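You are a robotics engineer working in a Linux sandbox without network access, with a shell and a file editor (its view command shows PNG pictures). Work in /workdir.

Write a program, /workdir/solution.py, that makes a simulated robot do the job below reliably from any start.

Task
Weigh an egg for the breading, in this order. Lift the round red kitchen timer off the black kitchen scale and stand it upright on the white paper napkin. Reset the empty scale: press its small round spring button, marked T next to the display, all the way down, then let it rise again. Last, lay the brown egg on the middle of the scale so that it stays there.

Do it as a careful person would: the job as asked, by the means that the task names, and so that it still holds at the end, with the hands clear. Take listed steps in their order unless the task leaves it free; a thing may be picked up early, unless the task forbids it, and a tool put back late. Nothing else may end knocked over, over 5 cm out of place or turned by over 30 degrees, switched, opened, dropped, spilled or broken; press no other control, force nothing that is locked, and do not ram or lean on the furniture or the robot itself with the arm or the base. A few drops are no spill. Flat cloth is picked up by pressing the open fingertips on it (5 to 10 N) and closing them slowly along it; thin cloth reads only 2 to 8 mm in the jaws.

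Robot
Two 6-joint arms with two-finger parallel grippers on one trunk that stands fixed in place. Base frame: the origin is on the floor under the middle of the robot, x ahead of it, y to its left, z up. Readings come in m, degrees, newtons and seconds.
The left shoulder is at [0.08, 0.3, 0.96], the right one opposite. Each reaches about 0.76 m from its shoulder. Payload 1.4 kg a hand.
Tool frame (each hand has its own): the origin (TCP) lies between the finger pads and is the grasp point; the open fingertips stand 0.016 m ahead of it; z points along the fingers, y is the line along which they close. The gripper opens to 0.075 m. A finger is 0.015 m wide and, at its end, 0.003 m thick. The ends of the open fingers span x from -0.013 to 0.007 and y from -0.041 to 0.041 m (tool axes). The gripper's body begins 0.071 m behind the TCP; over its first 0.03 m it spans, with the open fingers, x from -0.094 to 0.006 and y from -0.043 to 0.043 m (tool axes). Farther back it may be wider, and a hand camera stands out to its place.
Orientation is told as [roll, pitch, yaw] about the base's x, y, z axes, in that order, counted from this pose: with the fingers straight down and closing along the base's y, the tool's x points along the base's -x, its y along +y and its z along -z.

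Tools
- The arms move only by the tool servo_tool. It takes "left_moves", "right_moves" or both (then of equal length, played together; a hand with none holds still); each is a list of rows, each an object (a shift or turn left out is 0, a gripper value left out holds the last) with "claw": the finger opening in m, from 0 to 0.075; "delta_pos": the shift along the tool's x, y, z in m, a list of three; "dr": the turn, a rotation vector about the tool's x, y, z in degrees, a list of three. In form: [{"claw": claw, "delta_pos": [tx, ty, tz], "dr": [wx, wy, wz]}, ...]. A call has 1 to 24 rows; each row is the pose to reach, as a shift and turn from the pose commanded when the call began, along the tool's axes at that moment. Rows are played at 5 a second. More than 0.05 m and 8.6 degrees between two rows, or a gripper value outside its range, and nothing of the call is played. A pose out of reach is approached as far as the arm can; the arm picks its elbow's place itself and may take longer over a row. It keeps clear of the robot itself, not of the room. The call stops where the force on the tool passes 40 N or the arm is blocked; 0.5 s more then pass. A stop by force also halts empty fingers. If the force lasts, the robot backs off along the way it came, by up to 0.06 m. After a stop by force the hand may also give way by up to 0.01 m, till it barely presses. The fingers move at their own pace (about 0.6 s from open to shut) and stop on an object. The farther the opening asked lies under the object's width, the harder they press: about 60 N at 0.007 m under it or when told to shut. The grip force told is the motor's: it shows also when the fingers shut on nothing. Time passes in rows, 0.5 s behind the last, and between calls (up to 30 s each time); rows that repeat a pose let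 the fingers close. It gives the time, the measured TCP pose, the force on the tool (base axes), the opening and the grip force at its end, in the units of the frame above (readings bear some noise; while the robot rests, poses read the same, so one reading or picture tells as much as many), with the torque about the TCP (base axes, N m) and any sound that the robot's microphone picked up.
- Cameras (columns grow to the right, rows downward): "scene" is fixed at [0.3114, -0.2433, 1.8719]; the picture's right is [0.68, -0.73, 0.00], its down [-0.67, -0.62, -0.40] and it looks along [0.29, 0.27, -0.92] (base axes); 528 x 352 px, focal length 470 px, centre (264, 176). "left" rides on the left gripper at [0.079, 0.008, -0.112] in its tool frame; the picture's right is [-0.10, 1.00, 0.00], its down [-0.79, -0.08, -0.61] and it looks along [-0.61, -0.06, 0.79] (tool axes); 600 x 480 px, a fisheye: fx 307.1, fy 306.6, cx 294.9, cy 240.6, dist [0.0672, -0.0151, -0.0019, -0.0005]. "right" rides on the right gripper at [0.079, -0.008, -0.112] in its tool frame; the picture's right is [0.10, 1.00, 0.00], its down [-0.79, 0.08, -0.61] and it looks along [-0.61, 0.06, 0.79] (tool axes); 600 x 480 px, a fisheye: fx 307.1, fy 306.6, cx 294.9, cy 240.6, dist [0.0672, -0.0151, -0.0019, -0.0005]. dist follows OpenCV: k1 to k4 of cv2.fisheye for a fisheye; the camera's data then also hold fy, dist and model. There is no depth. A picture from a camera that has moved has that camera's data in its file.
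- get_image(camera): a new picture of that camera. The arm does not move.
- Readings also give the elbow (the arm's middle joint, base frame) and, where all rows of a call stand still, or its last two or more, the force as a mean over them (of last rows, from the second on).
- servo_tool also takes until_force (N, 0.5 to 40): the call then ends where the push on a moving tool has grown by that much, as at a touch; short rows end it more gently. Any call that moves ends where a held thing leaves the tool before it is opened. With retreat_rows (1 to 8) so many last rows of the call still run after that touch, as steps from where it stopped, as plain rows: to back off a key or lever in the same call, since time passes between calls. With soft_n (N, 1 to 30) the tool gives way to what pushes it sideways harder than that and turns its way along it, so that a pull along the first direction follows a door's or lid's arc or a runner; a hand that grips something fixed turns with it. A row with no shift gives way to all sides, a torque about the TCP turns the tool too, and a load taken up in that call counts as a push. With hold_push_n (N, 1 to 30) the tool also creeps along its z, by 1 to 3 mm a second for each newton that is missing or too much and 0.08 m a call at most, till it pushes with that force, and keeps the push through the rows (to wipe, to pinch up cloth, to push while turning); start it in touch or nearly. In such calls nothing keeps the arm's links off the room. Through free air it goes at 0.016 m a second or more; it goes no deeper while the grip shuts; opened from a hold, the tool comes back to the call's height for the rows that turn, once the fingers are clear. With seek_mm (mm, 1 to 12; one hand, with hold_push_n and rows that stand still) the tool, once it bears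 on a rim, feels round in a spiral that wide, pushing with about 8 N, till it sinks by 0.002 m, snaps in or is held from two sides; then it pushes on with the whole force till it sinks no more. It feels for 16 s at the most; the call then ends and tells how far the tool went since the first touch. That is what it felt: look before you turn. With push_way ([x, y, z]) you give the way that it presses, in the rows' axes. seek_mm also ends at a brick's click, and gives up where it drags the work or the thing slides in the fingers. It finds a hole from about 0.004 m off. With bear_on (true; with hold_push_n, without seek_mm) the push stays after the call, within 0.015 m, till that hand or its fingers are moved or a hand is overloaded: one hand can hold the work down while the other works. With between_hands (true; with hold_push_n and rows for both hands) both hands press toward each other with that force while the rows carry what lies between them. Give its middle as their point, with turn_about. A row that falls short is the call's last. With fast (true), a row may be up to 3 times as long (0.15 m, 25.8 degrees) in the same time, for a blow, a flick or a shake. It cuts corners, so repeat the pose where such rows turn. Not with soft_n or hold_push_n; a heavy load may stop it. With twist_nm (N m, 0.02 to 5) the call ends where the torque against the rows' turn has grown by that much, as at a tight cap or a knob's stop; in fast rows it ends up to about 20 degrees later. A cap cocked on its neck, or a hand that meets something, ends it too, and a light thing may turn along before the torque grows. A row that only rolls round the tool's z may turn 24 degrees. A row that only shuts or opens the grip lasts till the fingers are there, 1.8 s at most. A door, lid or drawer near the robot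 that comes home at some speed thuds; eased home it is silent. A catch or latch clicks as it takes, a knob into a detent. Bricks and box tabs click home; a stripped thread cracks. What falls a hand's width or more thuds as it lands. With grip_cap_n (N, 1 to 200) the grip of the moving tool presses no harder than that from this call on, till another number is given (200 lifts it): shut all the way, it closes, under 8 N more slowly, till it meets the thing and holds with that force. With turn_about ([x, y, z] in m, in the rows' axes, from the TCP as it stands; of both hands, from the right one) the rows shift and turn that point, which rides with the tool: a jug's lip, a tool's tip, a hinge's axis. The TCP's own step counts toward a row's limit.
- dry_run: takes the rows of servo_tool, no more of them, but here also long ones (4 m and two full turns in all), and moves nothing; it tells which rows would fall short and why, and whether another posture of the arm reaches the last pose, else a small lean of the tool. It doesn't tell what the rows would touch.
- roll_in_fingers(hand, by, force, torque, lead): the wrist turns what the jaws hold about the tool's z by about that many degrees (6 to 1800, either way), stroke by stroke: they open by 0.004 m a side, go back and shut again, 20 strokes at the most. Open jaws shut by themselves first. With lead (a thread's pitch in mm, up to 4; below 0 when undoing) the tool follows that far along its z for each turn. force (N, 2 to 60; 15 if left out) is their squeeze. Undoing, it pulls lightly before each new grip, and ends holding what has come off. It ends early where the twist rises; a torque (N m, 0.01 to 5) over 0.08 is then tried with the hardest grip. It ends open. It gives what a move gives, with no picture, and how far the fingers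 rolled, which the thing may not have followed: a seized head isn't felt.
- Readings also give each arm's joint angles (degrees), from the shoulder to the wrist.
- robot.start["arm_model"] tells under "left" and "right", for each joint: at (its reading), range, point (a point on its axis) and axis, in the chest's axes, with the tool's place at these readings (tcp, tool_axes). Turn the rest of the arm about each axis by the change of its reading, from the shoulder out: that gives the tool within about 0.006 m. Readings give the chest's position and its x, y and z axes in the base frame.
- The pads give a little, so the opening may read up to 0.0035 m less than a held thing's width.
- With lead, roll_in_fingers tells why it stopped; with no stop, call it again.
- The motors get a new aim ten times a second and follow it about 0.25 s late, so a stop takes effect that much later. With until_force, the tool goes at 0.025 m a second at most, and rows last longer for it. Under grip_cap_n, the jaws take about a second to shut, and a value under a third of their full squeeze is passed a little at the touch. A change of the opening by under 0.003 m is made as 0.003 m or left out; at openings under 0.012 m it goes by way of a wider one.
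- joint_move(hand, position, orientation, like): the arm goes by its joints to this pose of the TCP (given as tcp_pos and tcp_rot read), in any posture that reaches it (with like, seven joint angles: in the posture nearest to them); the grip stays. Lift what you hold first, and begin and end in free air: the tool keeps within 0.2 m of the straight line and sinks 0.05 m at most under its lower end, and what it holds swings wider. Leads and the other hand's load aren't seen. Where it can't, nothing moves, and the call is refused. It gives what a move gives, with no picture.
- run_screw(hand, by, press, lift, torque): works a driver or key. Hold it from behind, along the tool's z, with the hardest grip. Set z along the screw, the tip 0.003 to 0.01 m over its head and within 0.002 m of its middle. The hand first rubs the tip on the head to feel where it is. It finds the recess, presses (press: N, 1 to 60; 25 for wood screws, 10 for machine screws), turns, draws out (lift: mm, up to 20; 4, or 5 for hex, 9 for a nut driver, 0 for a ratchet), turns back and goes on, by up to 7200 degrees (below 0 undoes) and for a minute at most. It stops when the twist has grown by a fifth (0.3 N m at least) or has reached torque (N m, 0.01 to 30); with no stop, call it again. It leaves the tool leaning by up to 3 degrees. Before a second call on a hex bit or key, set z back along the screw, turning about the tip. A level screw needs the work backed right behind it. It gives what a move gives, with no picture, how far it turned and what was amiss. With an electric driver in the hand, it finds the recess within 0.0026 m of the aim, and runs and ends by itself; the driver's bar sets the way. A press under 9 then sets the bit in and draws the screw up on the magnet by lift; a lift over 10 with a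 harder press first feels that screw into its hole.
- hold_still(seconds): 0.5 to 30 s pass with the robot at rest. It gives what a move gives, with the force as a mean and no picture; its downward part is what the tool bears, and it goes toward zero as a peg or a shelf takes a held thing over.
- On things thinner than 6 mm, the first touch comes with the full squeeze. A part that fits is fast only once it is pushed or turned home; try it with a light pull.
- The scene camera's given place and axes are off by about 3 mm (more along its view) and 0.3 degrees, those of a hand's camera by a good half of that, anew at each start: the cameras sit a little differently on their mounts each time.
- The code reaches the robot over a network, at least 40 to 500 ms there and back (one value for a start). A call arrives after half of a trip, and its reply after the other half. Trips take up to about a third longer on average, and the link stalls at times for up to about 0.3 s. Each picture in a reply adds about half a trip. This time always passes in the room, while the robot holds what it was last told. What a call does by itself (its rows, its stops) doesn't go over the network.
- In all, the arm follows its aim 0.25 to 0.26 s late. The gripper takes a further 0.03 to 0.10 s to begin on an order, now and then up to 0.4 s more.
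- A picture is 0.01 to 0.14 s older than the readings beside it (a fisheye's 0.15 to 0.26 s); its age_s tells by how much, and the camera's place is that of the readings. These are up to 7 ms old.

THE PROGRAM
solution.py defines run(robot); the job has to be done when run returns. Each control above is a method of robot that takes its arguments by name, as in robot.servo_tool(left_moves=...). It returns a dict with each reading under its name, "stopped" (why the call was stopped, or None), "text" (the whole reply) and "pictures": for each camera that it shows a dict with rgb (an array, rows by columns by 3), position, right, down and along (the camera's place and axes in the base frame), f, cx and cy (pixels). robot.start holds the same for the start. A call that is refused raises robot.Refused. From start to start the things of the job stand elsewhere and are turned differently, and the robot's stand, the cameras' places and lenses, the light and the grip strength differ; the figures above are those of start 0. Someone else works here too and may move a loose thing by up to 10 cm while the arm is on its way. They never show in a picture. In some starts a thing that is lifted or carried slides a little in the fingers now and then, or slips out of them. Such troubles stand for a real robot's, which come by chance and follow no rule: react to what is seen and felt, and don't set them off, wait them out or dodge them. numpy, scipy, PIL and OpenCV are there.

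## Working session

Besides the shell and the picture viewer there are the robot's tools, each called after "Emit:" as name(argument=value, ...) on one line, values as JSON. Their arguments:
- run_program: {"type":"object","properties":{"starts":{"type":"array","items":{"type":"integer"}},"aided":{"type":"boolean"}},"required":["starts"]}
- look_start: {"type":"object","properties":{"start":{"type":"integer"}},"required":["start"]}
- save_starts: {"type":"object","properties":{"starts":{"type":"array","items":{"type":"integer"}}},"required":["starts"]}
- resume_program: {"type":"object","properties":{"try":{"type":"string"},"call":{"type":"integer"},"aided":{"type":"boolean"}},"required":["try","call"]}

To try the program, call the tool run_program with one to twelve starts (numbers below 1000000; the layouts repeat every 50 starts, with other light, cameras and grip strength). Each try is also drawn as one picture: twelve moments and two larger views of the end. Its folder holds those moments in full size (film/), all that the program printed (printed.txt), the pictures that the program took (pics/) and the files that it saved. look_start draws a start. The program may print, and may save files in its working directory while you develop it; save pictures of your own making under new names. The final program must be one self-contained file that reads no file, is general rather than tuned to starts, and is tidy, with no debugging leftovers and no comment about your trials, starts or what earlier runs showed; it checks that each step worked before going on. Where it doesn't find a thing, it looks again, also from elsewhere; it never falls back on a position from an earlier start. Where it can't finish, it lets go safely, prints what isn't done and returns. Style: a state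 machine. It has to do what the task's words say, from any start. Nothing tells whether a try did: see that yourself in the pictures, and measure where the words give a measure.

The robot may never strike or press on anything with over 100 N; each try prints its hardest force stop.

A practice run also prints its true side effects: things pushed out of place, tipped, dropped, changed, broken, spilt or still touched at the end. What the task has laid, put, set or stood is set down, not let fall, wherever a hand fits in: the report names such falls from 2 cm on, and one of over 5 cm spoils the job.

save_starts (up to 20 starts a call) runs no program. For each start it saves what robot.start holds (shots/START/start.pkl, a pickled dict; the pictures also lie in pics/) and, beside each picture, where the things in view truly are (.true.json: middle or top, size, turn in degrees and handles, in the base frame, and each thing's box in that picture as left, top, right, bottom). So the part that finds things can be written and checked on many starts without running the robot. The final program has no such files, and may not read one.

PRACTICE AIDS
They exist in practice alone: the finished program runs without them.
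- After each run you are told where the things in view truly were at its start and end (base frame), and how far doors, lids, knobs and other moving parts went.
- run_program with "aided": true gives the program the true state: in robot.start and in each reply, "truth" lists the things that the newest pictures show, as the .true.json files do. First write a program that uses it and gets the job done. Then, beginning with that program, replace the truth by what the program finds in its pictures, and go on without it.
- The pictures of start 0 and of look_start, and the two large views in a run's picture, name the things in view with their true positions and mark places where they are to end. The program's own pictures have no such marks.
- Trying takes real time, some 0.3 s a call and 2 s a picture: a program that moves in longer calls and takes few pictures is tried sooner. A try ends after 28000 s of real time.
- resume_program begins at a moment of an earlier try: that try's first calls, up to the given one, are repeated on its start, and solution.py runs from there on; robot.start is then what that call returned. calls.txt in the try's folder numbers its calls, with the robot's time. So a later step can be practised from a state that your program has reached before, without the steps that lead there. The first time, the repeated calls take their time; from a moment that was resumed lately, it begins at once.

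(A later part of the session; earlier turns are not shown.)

```bash
cd /workdir; ls; ls dev dev/parts runs; wc -l dev/parts/*.py solution.py; cat dev/build.sh
```

```text
dev
pics
runs
shots
solution.py
start0
dev:
base.py
build.sh
cam.py
ds.py
kin.py
lib.py
mont.py
parts
t1.py
t10.py
t11.py
t12.py
t2.py
t3.py
t4.py
t5.py
t6.py
t7.py
t8.py
t9.py

dev/parts:
collect.py
debug.py
hand.py
head.py
head0.py
head1.py
job.py
models.py
motion.py
vision.py

runs:
002_start1
003_start0
004_start0
005_start0
005_start3
006_start1
006_start3
007_start12
007_start2
007_start4
007_start5
007_start7
007_start9
    79 dev/parts/collect.py
    63 dev/parts/debug.py
   143 dev/parts/hand.py
    49 dev/parts/head.py
     6 dev/parts/head0.py
     9 dev/parts/head1.py
   356 dev/parts/job.py
    66 dev/parts/models.py
   140 dev/parts/motion.py
   204 dev/parts/vision.py
  1021 solution.py
  2136 total
#!/bin/bash
cd /workdir/dev/parts; cat head.py vision.py models.py motion.py hand.py job.py "${@}" > /workdir/solution.py; python3 -c "import ast;ast.parse(open('/workdir/solution.py').read())" && wc -l /workdir/solution.py
```

```bash
cd /workdir; cat dev/parts/head.py dev/parts/vision.py dev/parts/models.py
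```

```text
"""Weighs an egg: stands the timer on the napkin, presses the scale's tare button, lays the egg on the scale's middle.

The things are found by fitting their outlines to the pictures. The scene camera tells where they are; since the
hands lie some way off their readings, each close move is guided by that hand's own camera. Lengths are in m and
angles in radians.
"""
from collections import Counter
from dataclasses import dataclass

import cv2
import numpy as np
from numpy.linalg import norm
from scipy.spatial.transform import Rotation

UP = np.array([0.0, 0.0, 1.0])
FINGERS_DOWN = np.diag([-1.0, 1.0, -1.0])
WOOD = np.array([1.0, 0.695, 0.29])
LAYERS = ('grey', 'paper', 'display', 'red', 'shell', 'light')


class Trouble(Exception):
    """A step did not go as planned."""


def turn(axis, angle):
    return Rotation.from_euler(axis, angle).as_matrix()


def level(heading):
    return np.array([np.cos(heading), np.sin(heading), 0.0])


def attitude(heading, tilt):
    """Tool axes with the fingers leaning forward by tilt along heading, closing level."""
    return turn('z', heading) @ turn('y', -tilt) @ FINGERS_DOWN


def wrap(angle, period=2 * np.pi):
    return (angle + period / 2) % period - period / 2


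def unit(vectors):
    return vectors / (norm(vectors, axis=-1, keepdims=True) + 1e-12)


def ramp(value, low, high):
    return np.clip((value - low) / (high - low), 0, 1)


# ---------------------------------------------------------------------------------------------------- seeing

def colour_layers(rgb):
    """Per pixel, how much it looks like each of LAYERS. The table's wood sets the white balance."""
    image = cv2.GaussianBlur(rgb.astype(np.float32), (0, 0), 0.7)
    red, green, blue = cv2.split(image)
    hue = (green - blue) / np.maximum(red - blue, 1)
    wood = (red - blue > 0.4 * red) & (red > 60) & (red < 245) & (hue > 0.4) & (hue < 0.8)
    reference = np.median(image[wood], axis=0) if wood.sum() > 500 else 190 * WOOD
    red, green, blue = cv2.split((image * WOOD / reference).astype(np.float32))
    light = (red + green + blue) / 3
    hue = (green - blue + 0.015) / (np.maximum(red - blue, 0) + 0.03)
    warmth = (red - blue) / (red + 0.1)
    layers = {'grey': ramp(warmth, 0.58, 0.12),
              'paper': ramp(warmth, 0.45, 0.15) * ramp(light, 0.4, 0.7),
              'display': ramp((green - 0.75 * red - 0.25 * blue) / (light + 0.3), 0.0, 0.04) * ramp(warmth, 0.35, 0.25),
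              'red': ramp((red - 2 * green + blue) / (red + 0.1), 0.05, 0.35),
              'shell': ramp(hue, 0.52, 0.34) * ramp(hue, 0.12, 0.22) * ramp(warmth, 0.2, 0.35) * ramp(light, 0.1, 0.25),
              'light': 0.5 * np.log(light + 0.08)}
    return cv2.merge([layers[name].astype(np.float32) for name in LAYERS])


class Picture:
    """One picture as colour layers, with the camera's geometry and a mask of what is in clear view."""

    def __init__(self, shot):
        self.origin = np.array(shot['position'], float)
        self.axes = Rotation.from_matrix(np.array([shot['right'], shot['down'], shot['along']]).T).as_matrix()
        self.focal = np.array([shot['f'], shot.get('fy', shot['f'])])
        self.centre = np.array([shot['cx'], shot['cy']]) - 0.5
        self.fisheye = shot.get('dist')
        self.layers = colour_layers(shot['rgb'])
        self.clear = np.ones(self.layers.shape[:2], np.float32)
        if self.fisheye is not None:
            rows, columns = np.indices(self.clear.shape)
            self.clear[np.hypot(columns - self.centre[0], rows - self.centre[1]) > 1.05 * self.focal[0]] = 0
        self.blurred = {}

    def project(self, points):
        local = (points - self.origin) @ self.axes
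        if self.fisheye is None:
            return local[..., :2] / local[..., 2:] * self.focal + self.centre
        radius = norm(local[..., :2], axis=-1, keepdims=True) + 1e-12
        angle = np.arctan2(radius, local[..., 2:])
        angle = angle * np.polyval(np.r_[self.fisheye[::-1], 1], np.minimum(angle, 1.3) ** 2)
        return local[..., :2] / radius * angle * self.focal + self.centre

    def sample(self, pixels, blur=1):
        """The layers at rows of pixels, and whether these are in clear view."""
        if blur not in self.blurred:
            share = cv2.GaussianBlur(self.clear, (0, 0), blur)[..., None] + 1e-6
            smooth = cv2.GaussianBlur(self.layers * self.clear[..., None], (0, 0), blur) / share
            self.blurred[blur] = np.dstack([smooth, self.clear])
        values = cv2.remap(self.blurred[blur], pixels.astype(np.float32), None, cv2.INTER_LINEAR)
        return values[..., :-1], values[..., -1]

    def outline(self, cloud, spacing=5):
        """Evenly spaced points on the silhouette of a convex cloud, and its outward normals in the picture."""
        rays = unit(cloud - self.origin)
        axis = unit(rays.mean(axis=0))
        if (rays @ axis).min() < 0.1:
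            axis = -UP
        flat = rays / np.maximum(rays @ axis, 0.01)[:, None] @ np.linalg.svd(axis[None])[2][1:].T
        corners = cloud[cv2.convexHull((1e3 * flat).astype(np.float32), returnPoints=False)[:, 0]]
        shares = np.linspace(0, 1, 12, endpoint=False)[:, None]
        loop = (corners[:, None] + shares * (np.roll(corners, -1, axis=0) - corners)[:, None]).reshape(-1, 3)
        loop = np.vstack([loop, loop[0]])
        length = np.r_[0, np.cumsum(norm(np.diff(self.project(loop), axis=0), axis=1))]
        marks = np.linspace(0, length[-1], max(24, int(length[-1] / spacing)), endpoint=False)
        points, ahead, behind = (np.column_stack([np.interp(marks + shift, length, column, period=length[-1])
                                                  for column in loop.T]) for shift in (0, 1, -1))
        pixels = self.project(points)
        normals = unit(self.project(ahead) - self.project(behind))[:, ::-1] * [1, -1]
        return points, normals * np.sign(np.sum(normals * (pixels - pixels.mean(axis=0))))

    def hide(self, cloud, margin=3):
        """Masks out a convex thing that stands in front."""
        points, normals = self.outline(cloud)
        cv2.fillPoly(self.clear, [np.round(self.project(points) + margin * normals).astype(np.int32)], 0)
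        self.blurred = {}


class Part:
    """A convex piece of a model. The weights name the layers that are higher inside its outline than outside;
    any_step counts an edge of whatever colours, and foot_only leaves out all of the outline but its lower edge."""

    def __init__(self, cloud, any_step=0.0, foot_only=False, **weights):
        self.cloud, self.any_step, self.foot_only = np.array(cloud, float), any_step, foot_only
        self.weights = np.array([weights.get(name, 0.0) for name in LAYERS], np.float32)

    def edge(self, picture, pos, axes):
        """Outline points in the model's frame, with their normals in the picture."""
        points, normals = picture.outline(self.cloud @ axes.T + pos)
        keep = norm(picture.project(points) - picture.centre, axis=1) < 1.2 * picture.centre[0]
        points = (points - pos) @ axes
        if self.foot_only:
            keep &= points[:, 2] < self.cloud[:, 2].min() + 1e-4
        return points[keep], normals[keep]


@dataclass
class Sighting:
    pos: np.ndarray
    axes: np.ndarray
    support: np.ndarray = None      # per part: the share of its visible outline that lies on an edge
    seen: np.ndarray = None         # per part: how many outline points are in view
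    likeness: float = 0.0

    @property
    def heading(self):
        return np.arctan2(self.axes[1, 0], self.axes[0, 0])

    @property
    def merit(self):
        return self.likeness + self.support[0]


def likeness(picture, model, places, axes):
    """For a model at each of places: how far its colours show inside its outlines and not around them, up to 1."""
    middle, total, score = places.mean(axis=0), 0, np.zeros(len(places))
    for part in model:
        colours = part.weights[:-1]
        if part.foot_only or not colours.any():
            continue
        rim = picture.outline(part.cloud @ axes.T + middle, spacing=1e3)[0] - middle
        spokes = rim - rim.mean(axis=0)
        inside = np.vstack([rim[::2] - 0.25 * spokes[::2], rim[1::4] - 0.7 * spokes[1::4]])
        for ring, sign in (inside, 1), (rim + 0.25 * unit(spokes) * np.minimum(norm(spokes, axis=1), 0.04)[:, None], -1):
            values, clear = picture.sample(picture.project(places[:, None] + ring))
            score += sign * np.mean((values[..., :-1] @ colours - colours.sum() / 2) * clear, axis=1)
        total += colours.sum()
    return score / max(total, 1e-9)


def fit(picture, model, pos, axes, spread, pivot=None):
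    """Shifts a model along its own axes and turns it about pivot, each way by about its spread, onto the picture's edges.

    The poses are drawn from a cloud that closes in on the best of them, while the picture is blurred less and less."""
    pivot = pos if pivot is None else pivot
    ways = np.diag(spread)[np.flatnonzero(spread)]
    random = np.random.default_rng(0)
    mean, cov = np.zeros(len(ways)), np.eye(len(ways))

    def placed(guess):
        shift, spin = (guess @ ways).reshape(2, 3) @ axes.T
        spin = Rotation.from_rotvec(spin).as_matrix()
        return pivot + shift + spin @ (pos - pivot), spin @ axes

    def pixels_at(guess):
        origin, frame = placed(guess)
        return picture.project(sites @ frame.T + origin)

    def contrast(pixels, blur):
        inner, inner_clear = picture.sample(pixels - (blur + 0.5) * normals, blur)
        outer, outer_clear = picture.sample(pixels + (blur + 0.5) * normals, blur)
        step = inner - outer
        step[..., -1] = 0.3 * np.tanh(step[..., -1] / 0.3)
        either = np.hypot(step[..., -1], 0.3 * step[..., 0])
        return np.einsum('knl,nl->kn', step, weights) + either * any_step, inner_clear * outer_clear

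    for sweep in range(40):
        if sweep % 5 == 0:
            edges = [part.edge(picture, *placed(mean)) for part in model]
            owner = np.repeat(np.arange(len(model)), [len(points) for points, _ in edges])
            if not len(owner):
                return Sighting(pos, axes, np.zeros(len(model)), np.zeros(len(model)))
            sites, normals = (np.vstack(items) for items in zip(*edges))
            weights = np.array([part.weights for part in model])[owner]
            any_step = np.array([part.any_step for part in model])[owner]
        pixels = pixels_at(mean)
        slope = np.array([pixels_at(mean + 0.01 * way) - pixels for way in np.eye(len(ways))]) / 0.01
        steps = random.multivariate_normal(np.zeros(len(ways)), cov, 300)
        moves = np.tensordot(steps, slope, 1)
        scatter = np.median(np.sum(moves * normals, axis=2).std(axis=0))
        value, clear = contrast(pixels + moves, 2 ** int(np.log2(np.clip(0.8 * scatter, 1, 8))))
        score = np.sum(value * clear, axis=1) - 0.25 * np.sum((mean + steps) ** 2, axis=1)
        best = steps[np.argsort(-score)[:30]]
        mean, cov = mean + best.mean(axis=0), 0.3 * cov + 0.7 * best.T @ best / len(best)
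        if scatter < 0.12:
            break
    origin, frame = placed(mean)
    (value,), (clear,) = contrast(pixels_at(mean)[None], 1)
    seen, borne_out = (np.bincount(owner, count, len(model)) for count in (clear, clear * (value > 0.12)))
    return Sighting(origin, frame, borne_out / np.maximum(seen, 8), seen, likeness(picture, model, origin[None], frame)[0])


def search(picture, thing, around, radius, rise):
    """Tries a thing all over a level disc and fits it, up to about rise off that level, at the likeliest places.

    Returns the best fit, or None where none is convincing."""
    span = np.arange(-radius, radius + thing.step / 2, thing.step)
    grid = np.array([(x, y, 0) for x in span for y in span if np.hypot(x, y) <= radius]) + around
    headings = np.radians(thing.headings)
    spread = [thing.step, thing.step, rise, 0, 0, headings[-1] / len(headings)]
    scores = np.array([likeness(picture, thing.model, grid, turn('z', heading)) for heading in headings])
    found = []
    for _ in range(5):
        row, cell = np.unravel_index(scores.argmax(), scores.shape)
        found.append(fit(picture, thing.model, grid[cell], turn('z', headings[row]), spread))
        scores[np.ix_(np.abs(wrap(headings - headings[row])) < 0.6, norm(grid - grid[cell], axis=1) < 0.03)] = -1
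    best = max(found, key=lambda sighting: sighting.merit + 0.5 * sighting.support.mean())
    return best if best.merit > thing.least_merit else None


# ---------------------------------------------------------------------------------------------------- things

def lathe(profile, count=40):
    """Points on a body of revolution about z, from (radius, height) pairs."""
    return np.array([radius * level(angle) + height * UP for radius, height in profile
                     for angle in np.linspace(0, 2 * np.pi, count, endpoint=False)])


def slab(half_x, half_y, cloud):
    """A cloud repeated at the four corners of a rectangle."""
    return np.vstack([np.add(cloud, (x, y, 0)) for x in (-half_x, half_x) for y in (-half_y, half_y)])


def fingers(shape, opening):
    return [np.add(shape, (0, opening / 2, 0)) * (1, side, 1) for side in (-1, 1)]


@dataclass(eq=False)
class Thing:
    """A thing of the job. Its model's origin is the middle of what it stands on."""
    name: str
    model: list
    step: float                     # grid on which it is searched for
    headings: tuple                 # turns in which it is searched for, in degrees
    least_merit: float              # of a convincing fit
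    grip_heights: tuple = None      # the lowest and the highest place of the TCP over its foot
    widths: tuple = None            # the opening's range while it is held
    opening: float = None           # to reach round it
    squeeze: float = None           # N
    weight: float = None            # N


TABLE = 0.9                                     # height of the table's top
PLATE = np.array([0.11, 0.085, 0.018])          # the scale's half length, half width and height
BUTTON = np.array([-0.086, -0.055, 0.021])      # top of the tare button, in the scale's frame
MIDDLE = np.array([0.014, 0.0, 0.018])          # middle of the weighing surface behind the display
ARC = np.linspace(-np.pi / 2, np.pi / 2, 13)
RIM = [(0.0185 + 0.0025 * np.cos(angle), 0.0155 + 0.0025 * np.sin(angle)) for angle in ARC[::2]]
CAP = [(0.0305, 0.0512), (0.0295, 0.056), (0.023, 0.0615)]
SHELL = lathe([(0.0217 * np.cos(angle), 0.028 * np.sin(angle)) for angle in ARC], 24)[:, ::-1] + 0.021 * UP

SCALE = Thing('scale', [Part(slab(0.089, 0.064, lathe(RIM, 24)), grey=1),
                        Part(slab(0.013, 0.031, [(-0.086, 0, 0.018)]), display=0.8, light=1)],
              step=0.012, headings=range(0, 360, 12), least_merit=1.3)
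NAPKIN = Thing('napkin', [Part(slab(0.075, 0.06, [(0, 0, 0.001)]), paper=0.5, grey=0.5)],
               step=0.012, headings=range(0, 180, 15), least_merit=1.25)
TIMER = Thing('timer', [Part(lathe(CAP), red=1),
                        Part(lathe([(0.031, 0.0355)] + CAP), foot_only=True, light=1.5),
                        Part(lathe([(0.031, 0.0336)] + CAP), foot_only=True, light=-1.5),
                        Part(lathe([(0.029, 0.001), (0.031, 0.003)] + CAP), any_step=1.5)],
              step=0.006, headings=(0,), least_merit=1.15,
              grip_heights=(0.022, 0.032), widths=(0.054, 0.067), opening=0.075, squeeze=30, weight=1.8)
EGG = Thing('egg', [Part(SHELL, any_step=0.7, shell=1)],
            step=0.006, headings=(0, 60, 120), least_merit=1.1,
            grip_heights=(0.023, 0.027), widths=(0.034, 0.058), opening=0.068, squeeze=8, weight=0.55)

# The gripper in its tool frame; a finger is given from its inner face outward.
FINGERTIP = [(0.005, 0, 0.0145), (0.005, 0.003, 0.0145), (-0.008, 0, 0.0145), (-0.016, 0, -0.0015),
             (-0.026, 0, -0.0135), (0.007, 0, -0.0135), (0.007, 0.008, -0.0135)]
FINGER = FINGERTIP + [(0.006, 0.025, -0.052), (0.008, 0.026, -0.068), (-0.06, 0, -0.06)]
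FINGER_ROOM = [(0.005, 0.004, 0.016), (0.005, 0.012, 0.016), (-0.01, 0.008, 0.024), (0.015, 0.012, 0), (0, 0.022, -0.03)]
PALM = slab(0.05, 0.065, [(-0.042, 0, -0.064), (-0.042, 0, -0.105)])
PRESSING_EDGE = np.array([0.004, 0.0, 0.016])
CAMERA = np.array([0.079, 0.0, -0.112])
```

```bash
cd /workdir; cat dev/parts/motion.py dev/parts/hand.py
```

```text
# ---------------------------------------------------------------------------------------------------- arms

class Link:
    """Passes calls on to the robot and keeps the newest readings."""

    def __init__(self, robot):
        self.robot = robot
        self.readings = robot.start

    def call(self, control, **args):
        reply = getattr(self.robot, control)(**args)
        if 'left_tcp_pos' in reply:
            self.readings = reply
        return reply


class Arm:
    """One arm in the frame of its own readings: kinematics, and moves that lead each joint by its friction lag."""

    LAG = np.radians([0.17, 0.68, 0.52, 0.40, 0.33, 0.29])
    STIFFNESS = np.array([80.0, 80.0, 80.0, 10.0, 10.0, 10.0])

    def __init__(self, link, side):
        self.link, self.side = link, side
        model = link.robot.start['arm_model'][side]
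        chest = np.array(link.robot.start['chest position'])
        point, roll_axis = np.array(model['point']) + chest, np.array(model['axis'][6])
        wrist = point[6] + roll_axis * ((point[5] - point[6]) @ roll_axis)
        self.base = np.r_[point[0][:2], point[1][2]]
        self.offset = norm(point[1] - self.base)
        self.upper, self.fore, self.short = norm(point[3] - point[1]), norm(point[4] - point[3]), norm(wrist - point[4])
        self.wrist_to_tcp = np.array(model['tool_axes']) @ (np.array(model['tcp']) + chest - wrist)
        self.aim = self.joints(*self.read_pose())
        self.load = 0.0

    def read(self, name):
        return self.link.readings[f'{self.side}_{name}']

    def read_pose(self):
        axes = Rotation.from_euler('xyz', self.read('tcp_rot'), degrees=True).as_matrix() @ FINGERS_DOWN
        return np.array(self.read('tcp_pos'), float), axes

    def bearing(self, point):
        return np.arctan2(point[1] - self.base[1], point[0] - self.base[0])

    def distance(self, point):
        return norm(point[:2] - self.base[:2])

    def joints(self, pos, axes):
        """Swing, shoulder, elbow bend, wrist pitch, wrist yaw and roll for a pose; out of reach, the bend is 0."""
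        wrist = pos - axes @ self.wrist_to_tcp
        swing = self.bearing(wrist)
        pitch, yaw, roll = Rotation.from_matrix(turn('z', -swing) @ axes @ FINGERS_DOWN).as_euler('YXZ')
        out = self.distance(wrist) - self.offset + self.short * np.sin(pitch)
        up = wrist[2] - self.base[2] + self.short * np.cos(pitch)
        cosine = (out ** 2 + up ** 2 - self.upper ** 2 - self.fore ** 2) / (2 * self.upper * self.fore)
        bend = np.arccos(np.clip(cosine, -1, 1))
        shoulder = np.arctan2(out, up) - np.arctan2(self.fore * np.sin(bend), self.upper + self.fore * np.cos(bend))
        return np.array([swing, shoulder, bend, np.pi + pitch - shoulder - bend, yaw, roll])

    def pose_at(self, joints):
        swing, yaw, roll = joints[[0, 4, 5]]
        leans, lengths = np.cumsum(joints[1:4]), np.array([self.upper, self.fore, self.short])
        wrist = self.base + level(swing) * (self.offset + lengths @ np.sin(leans)) + UP * (lengths @ np.cos(leans))
        axes = turn('z', swing) @ turn('YXZ', [leans[2] - np.pi, yaw, roll]) @ FINGERS_DOWN
        return wrist + axes @ self.wrist_to_tcp, axes

    def spare_bend(self, pos, axes):
        """The elbow's bend at a pose in degrees, or 0 where the arm cannot take that pose."""
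        _, _, bend, pitch, yaw, roll = np.degrees(self.joints(pos, axes))
        return bend if bend < 150 and -68 < pitch < 97 and abs(yaw) < 75 and abs(roll) < 100 else 0.0

    def sag(self, joints):
        """How far each joint must be led to bear the load in the hand."""
        height = self.pose_at(joints)[0][2]
        lever = np.array([self.pose_at(joints + 1e-4 * unit)[0][2] - height for unit in np.eye(6)]) / 1e-4
        return self.load * lever / self.STIFFNESS

    def aims_along(self, path):
        """Aims that make the joints follow a path that begins where they are."""
        lag = np.clip(self.aim - path[0] - self.sag(path[0]), -self.LAG, self.LAG)
        aims = []
        for before, joints in zip(path, path[1:]):
            share = np.minimum(1, np.abs(joints - before) / (0.15 * self.LAG))
            lag = lag + share * (np.sign(joints - before) * self.LAG - lag)
            aims.append(joints + lag + self.sag(joints))
            aims[-1][2] = max(aims[-1][2], np.radians(4))
        return aims

    def path(self, pos, axes, step, straight=True):
        """Joint angles on the way to a pose, along a line or joint by joint, easing in and out."""
        start, start_axes = self.read_pose()
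        first, last = self.joints(start, start_axes), self.joints(pos, axes)
        spin = Rotation.from_matrix(axes @ start_axes.T).as_rotvec()
        count = int(np.ceil(max(norm(pos - start) / step, norm(spin) / np.radians(5), np.abs(last - first).max() / 0.12, 1)))
        shares = np.linspace(0, 1, count + 1)
        if count > 2:
            shares = np.r_[0, 0.4 / count, shares[1:-1], 1 - 0.3 / count, 1]
        if not straight:
            return [first + share * (last - first) for share in shares]
        return [self.joints(start + share * (pos - start), Rotation.from_rotvec(share * spin).as_matrix() @ start_axes)
                for share in shares]

    def play(self, aims, claw=None, **options):
        """Sends joint aims as tool rows and returns the replies' text."""
        text = ''
        for first in range(0, len(aims), 24):
            origin, origin_axes = self.pose_at(self.aim)
            rows = []
            for aim in aims[first:first + 24]:
                pos, axes = self.pose_at(aim)
                rows.append({'delta_pos': ((pos - origin) @ origin_axes).tolist(),
                             'dr': Rotation.from_matrix(origin_axes.T @ axes).as_rotvec(degrees=True).tolist()})
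                if claw is not None:
                    rows[-1]['claw'] = float(claw)
            reply = self.link.call('servo_tool', **{f'{self.side}_moves': rows}, **options)
            self.aim, text = aim, text + reply['text']
            if reply['stopped']:
                self.aim = self.joints(*self.read_pose())
                raise Trouble(f'the {self.side} arm was stopped: {reply["stopped"]}')
        return text

    def move(self, pos, axes, step=0.025, straight=True, **options):
        """A move through free air. Lag that friction cannot explain corrects the belief about the aim."""
        path = self.path(pos, axes, step, straight)
        self.play(self.aims_along(path), **options)
        joints = self.joints(*self.read_pose())
        lag, travel = self.aim - joints - self.sag(joints), path[-1] - path[-2]
        moved = np.abs(joints - path[0]) > self.LAG
        likely = np.clip(lag, -1.6 * self.LAG, 1.6 * self.LAG)
        likely += np.where(moved, 0.35 * (np.sign(travel) * self.LAG - likely), 0)
        self.aim = self.aim + likely - lag

    def push(self, pos, axes, rows=2):
        """Aims at a pose that may lie beyond a surface; the soft joints turn the excess into a light force."""
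        path = self.path(pos, axes, step=1.0)
        goal, start = self.aims_along([path[0], path[-1]])[-1], self.aim
        return self.play([start + (goal - start) * share for share in np.linspace(0, 1, rows + 1)[1:]])


class Hand(Arm):
    """An arm with its gripper and camera, in the frame in which the things are seen.

    shift and twist take the read pose to the true one, and mount is how far the camera sits off its stated place."""

    SAFE_HEIGHT = TABLE + 0.13

    def __init__(self, link, side):
        super().__init__(link, side)
        self.shift, self.twist, self.mount = np.zeros(3), np.eye(3), np.zeros(3)
        self.calibrated = self.located = self.parked = False
        self.held = self.foot = None        # the thing in the fingers, and where its foot is in the tool frame

    def pose(self):
        pos, axes = self.read_pose()
        return pos + self.shift, axes @ self.twist

    def as_read(self, pos, axes):
        return pos - self.shift, axes @ self.twist.T

    def heading(self):
        closing = self.pose()[1][:, 1]
        return np.arctan2(-closing[0], closing[1])

    def slack(self, pos, axes):
        return self.spare_bend(*self.as_read(pos, axes))

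    def facing(self, pos):
        """The steepest attitude that leaves the elbow well bent at pos."""
        for tilt in np.radians(np.arange(20, 62, 2)):
            axes = attitude(self.bearing(pos), tilt)
            if self.slack(pos, axes) > 30:
                break
        return axes

    def go(self, pos, axes, within=None, **options):
        """Moves to a pose and, given a tolerance, repeats the move where it has ended outside of that."""
        self.parked = False
        for _ in range(3):
            self.move(*self.as_read(pos, axes), **options)
            if within is None or norm(self.pose()[0] - pos) < within:
                break

    def overhead(self, pos):
        """A point at a safe height over pos, drawn toward the shoulder so that it stays in reach."""
        rise = max(0.0, self.SAFE_HEIGHT - pos[2])
        back = min(rise, 0.5 * max(0.0, self.distance(pos) - 0.35))
        return pos + rise * UP - back * level(self.bearing(pos))

    def travel(self, pos, axes, **options):
        """Goes to a pose; a far one is reached by way of the safe height."""
        here, here_axes = self.pose()
        if norm(pos - here) > 0.11:
            if here[2] < self.SAFE_HEIGHT - 0.01:
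                self.go(self.overhead(here), here_axes)
            self.go(self.overhead(pos), axes, straight=False, step=0.03, **options)
        if norm(pos - self.pose()[0]) > 0.006 or norm(pos - here) <= 0.11:
            self.go(pos, axes, **options)

    def park(self):
        """Draws back beside the trunk, out of the scene camera's way."""
        if not self.parked:
            heading = np.radians(45) * np.sign(self.base[1])
            self.travel(self.base * (1, 1, 0) + 0.26 * level(heading) + (TABLE + 0.15) * UP, attitude(heading, 0.25))
            self.parked = True

    def look(self, masked=True):
        """A picture of the hand's camera, placed as truly as is known, with the gripper masked out."""
        picture = Picture(self.link.call('get_image', camera=self.side)['pictures'][self.side])
        (read_pos, read_axes), (pos, axes) = self.read_pose(), self.pose()
        picture.origin = pos + axes @ ((picture.origin - read_pos) @ read_axes + self.mount)
        picture.axes = axes @ read_axes.T @ picture.axes
        if masked:
            for cloud in fingers(FINGER, self.read('opening')) + [PALM]:
                picture.hide(cloud @ axes.T + pos)
        return picture

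    def calibrate(self):
        """Finds how the camera sits from the open fingertips, seen against the table."""
        for heading in np.radians([-8, 8, 0]) * -np.sign(self.base[1]):
            spot = self.base * (1, 1, 0) + 0.39 * level(heading) + self.SAFE_HEIGHT * UP
            self.travel(spot, attitude(heading, 0.25), claw=0.075)
            pos, axes = self.pose()
            model = [Part(cloud, light=-2) for cloud in fingers(FINGERTIP, self.read('opening'))]
            tips = fit(self.look(masked=False), model, pos, axes, [0.002, 0.002, 0.002, 0, 0, 0])
            if tips.support.min() > 0.45:
                self.mount -= (tips.pos - pos) @ axes
                break
        self.calibrated = True

    def locate(self, picture, scale):
        """Corrects the hand's pose, and the picture's, by where the scale shows in it. Tells whether that worked."""
        pos, axes = self.pose()
        spread = [0.005] * 3 + [0.02] * 3 if self.located else [0.01] * 3 + [0.05] * 3
        shown = fit(picture, SCALE.model, scale.pos, scale.axes, spread, pivot=pos)
        outline, display = shown.support
        if shown.seen[0] < 70 or not (outline > 0.78 or outline > 0.5 and display > 0.7):
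            return False
        spin = scale.axes @ shown.axes.T
        picture.origin, picture.axes = scale.pos + spin @ (picture.origin - shown.pos), spin @ picture.axes
        read_pos, read_axes = self.read_pose()
        self.shift, self.twist = scale.pos + spin @ (pos - shown.pos) - read_pos, read_axes.T @ spin @ axes
        self.located = True
        return True

    def holding(self):
        return self.held is not None and self.held.widths[0] < self.read('opening') < self.held.widths[1]

    def seize(self, thing, foot):
        self.play([self.aim], claw=0, grip_cap_n=thing.squeeze)
        pos, axes = self.pose()
        self.held, self.foot = thing, (foot - pos) @ axes
        if not self.holding():
            raise Trouble(f'the fingers missed the {thing.name}')
        self.load = thing.weight

    def bring(self, foot, axes, **options):
        """Moves so that the held thing's foot comes to a place."""
        self.go(foot - axes @ self.foot, axes, **options)
        if not self.holding():
            raise Trouble(f'the {self.held.name} has slipped out')

    def set_down(self):
        """Lowers the held thing in small steps till the hand sinks no further, then takes the strain off the arm."""
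        pos, axes = self.read_pose()
        height = pos[2]
        for depth in np.arange(0.003, 0.07, 0.003):
            self.push(pos - depth * UP, axes, rows=1)
            before, height = height, self.read_pose()[0][2]
            if before - height < 0.001 and height > pos[2] - depth + 0.0035:
                break
        self.load = 0.0
        self.play([self.joints(*self.read_pose())])

    def let_go(self):
        """Opens by stages, so that the thing can settle between the fingers, and draws back."""
        self.held, self.load = None, 0.0
        for claw in min(self.read('opening') + 0.006, 0.075), 0.075:
            self.play([self.aim], claw=claw)
        pos, axes = self.pose()
        self.go(pos - 0.045 * level(self.heading()) + 0.025 * UP, axes, step=0.012)
```

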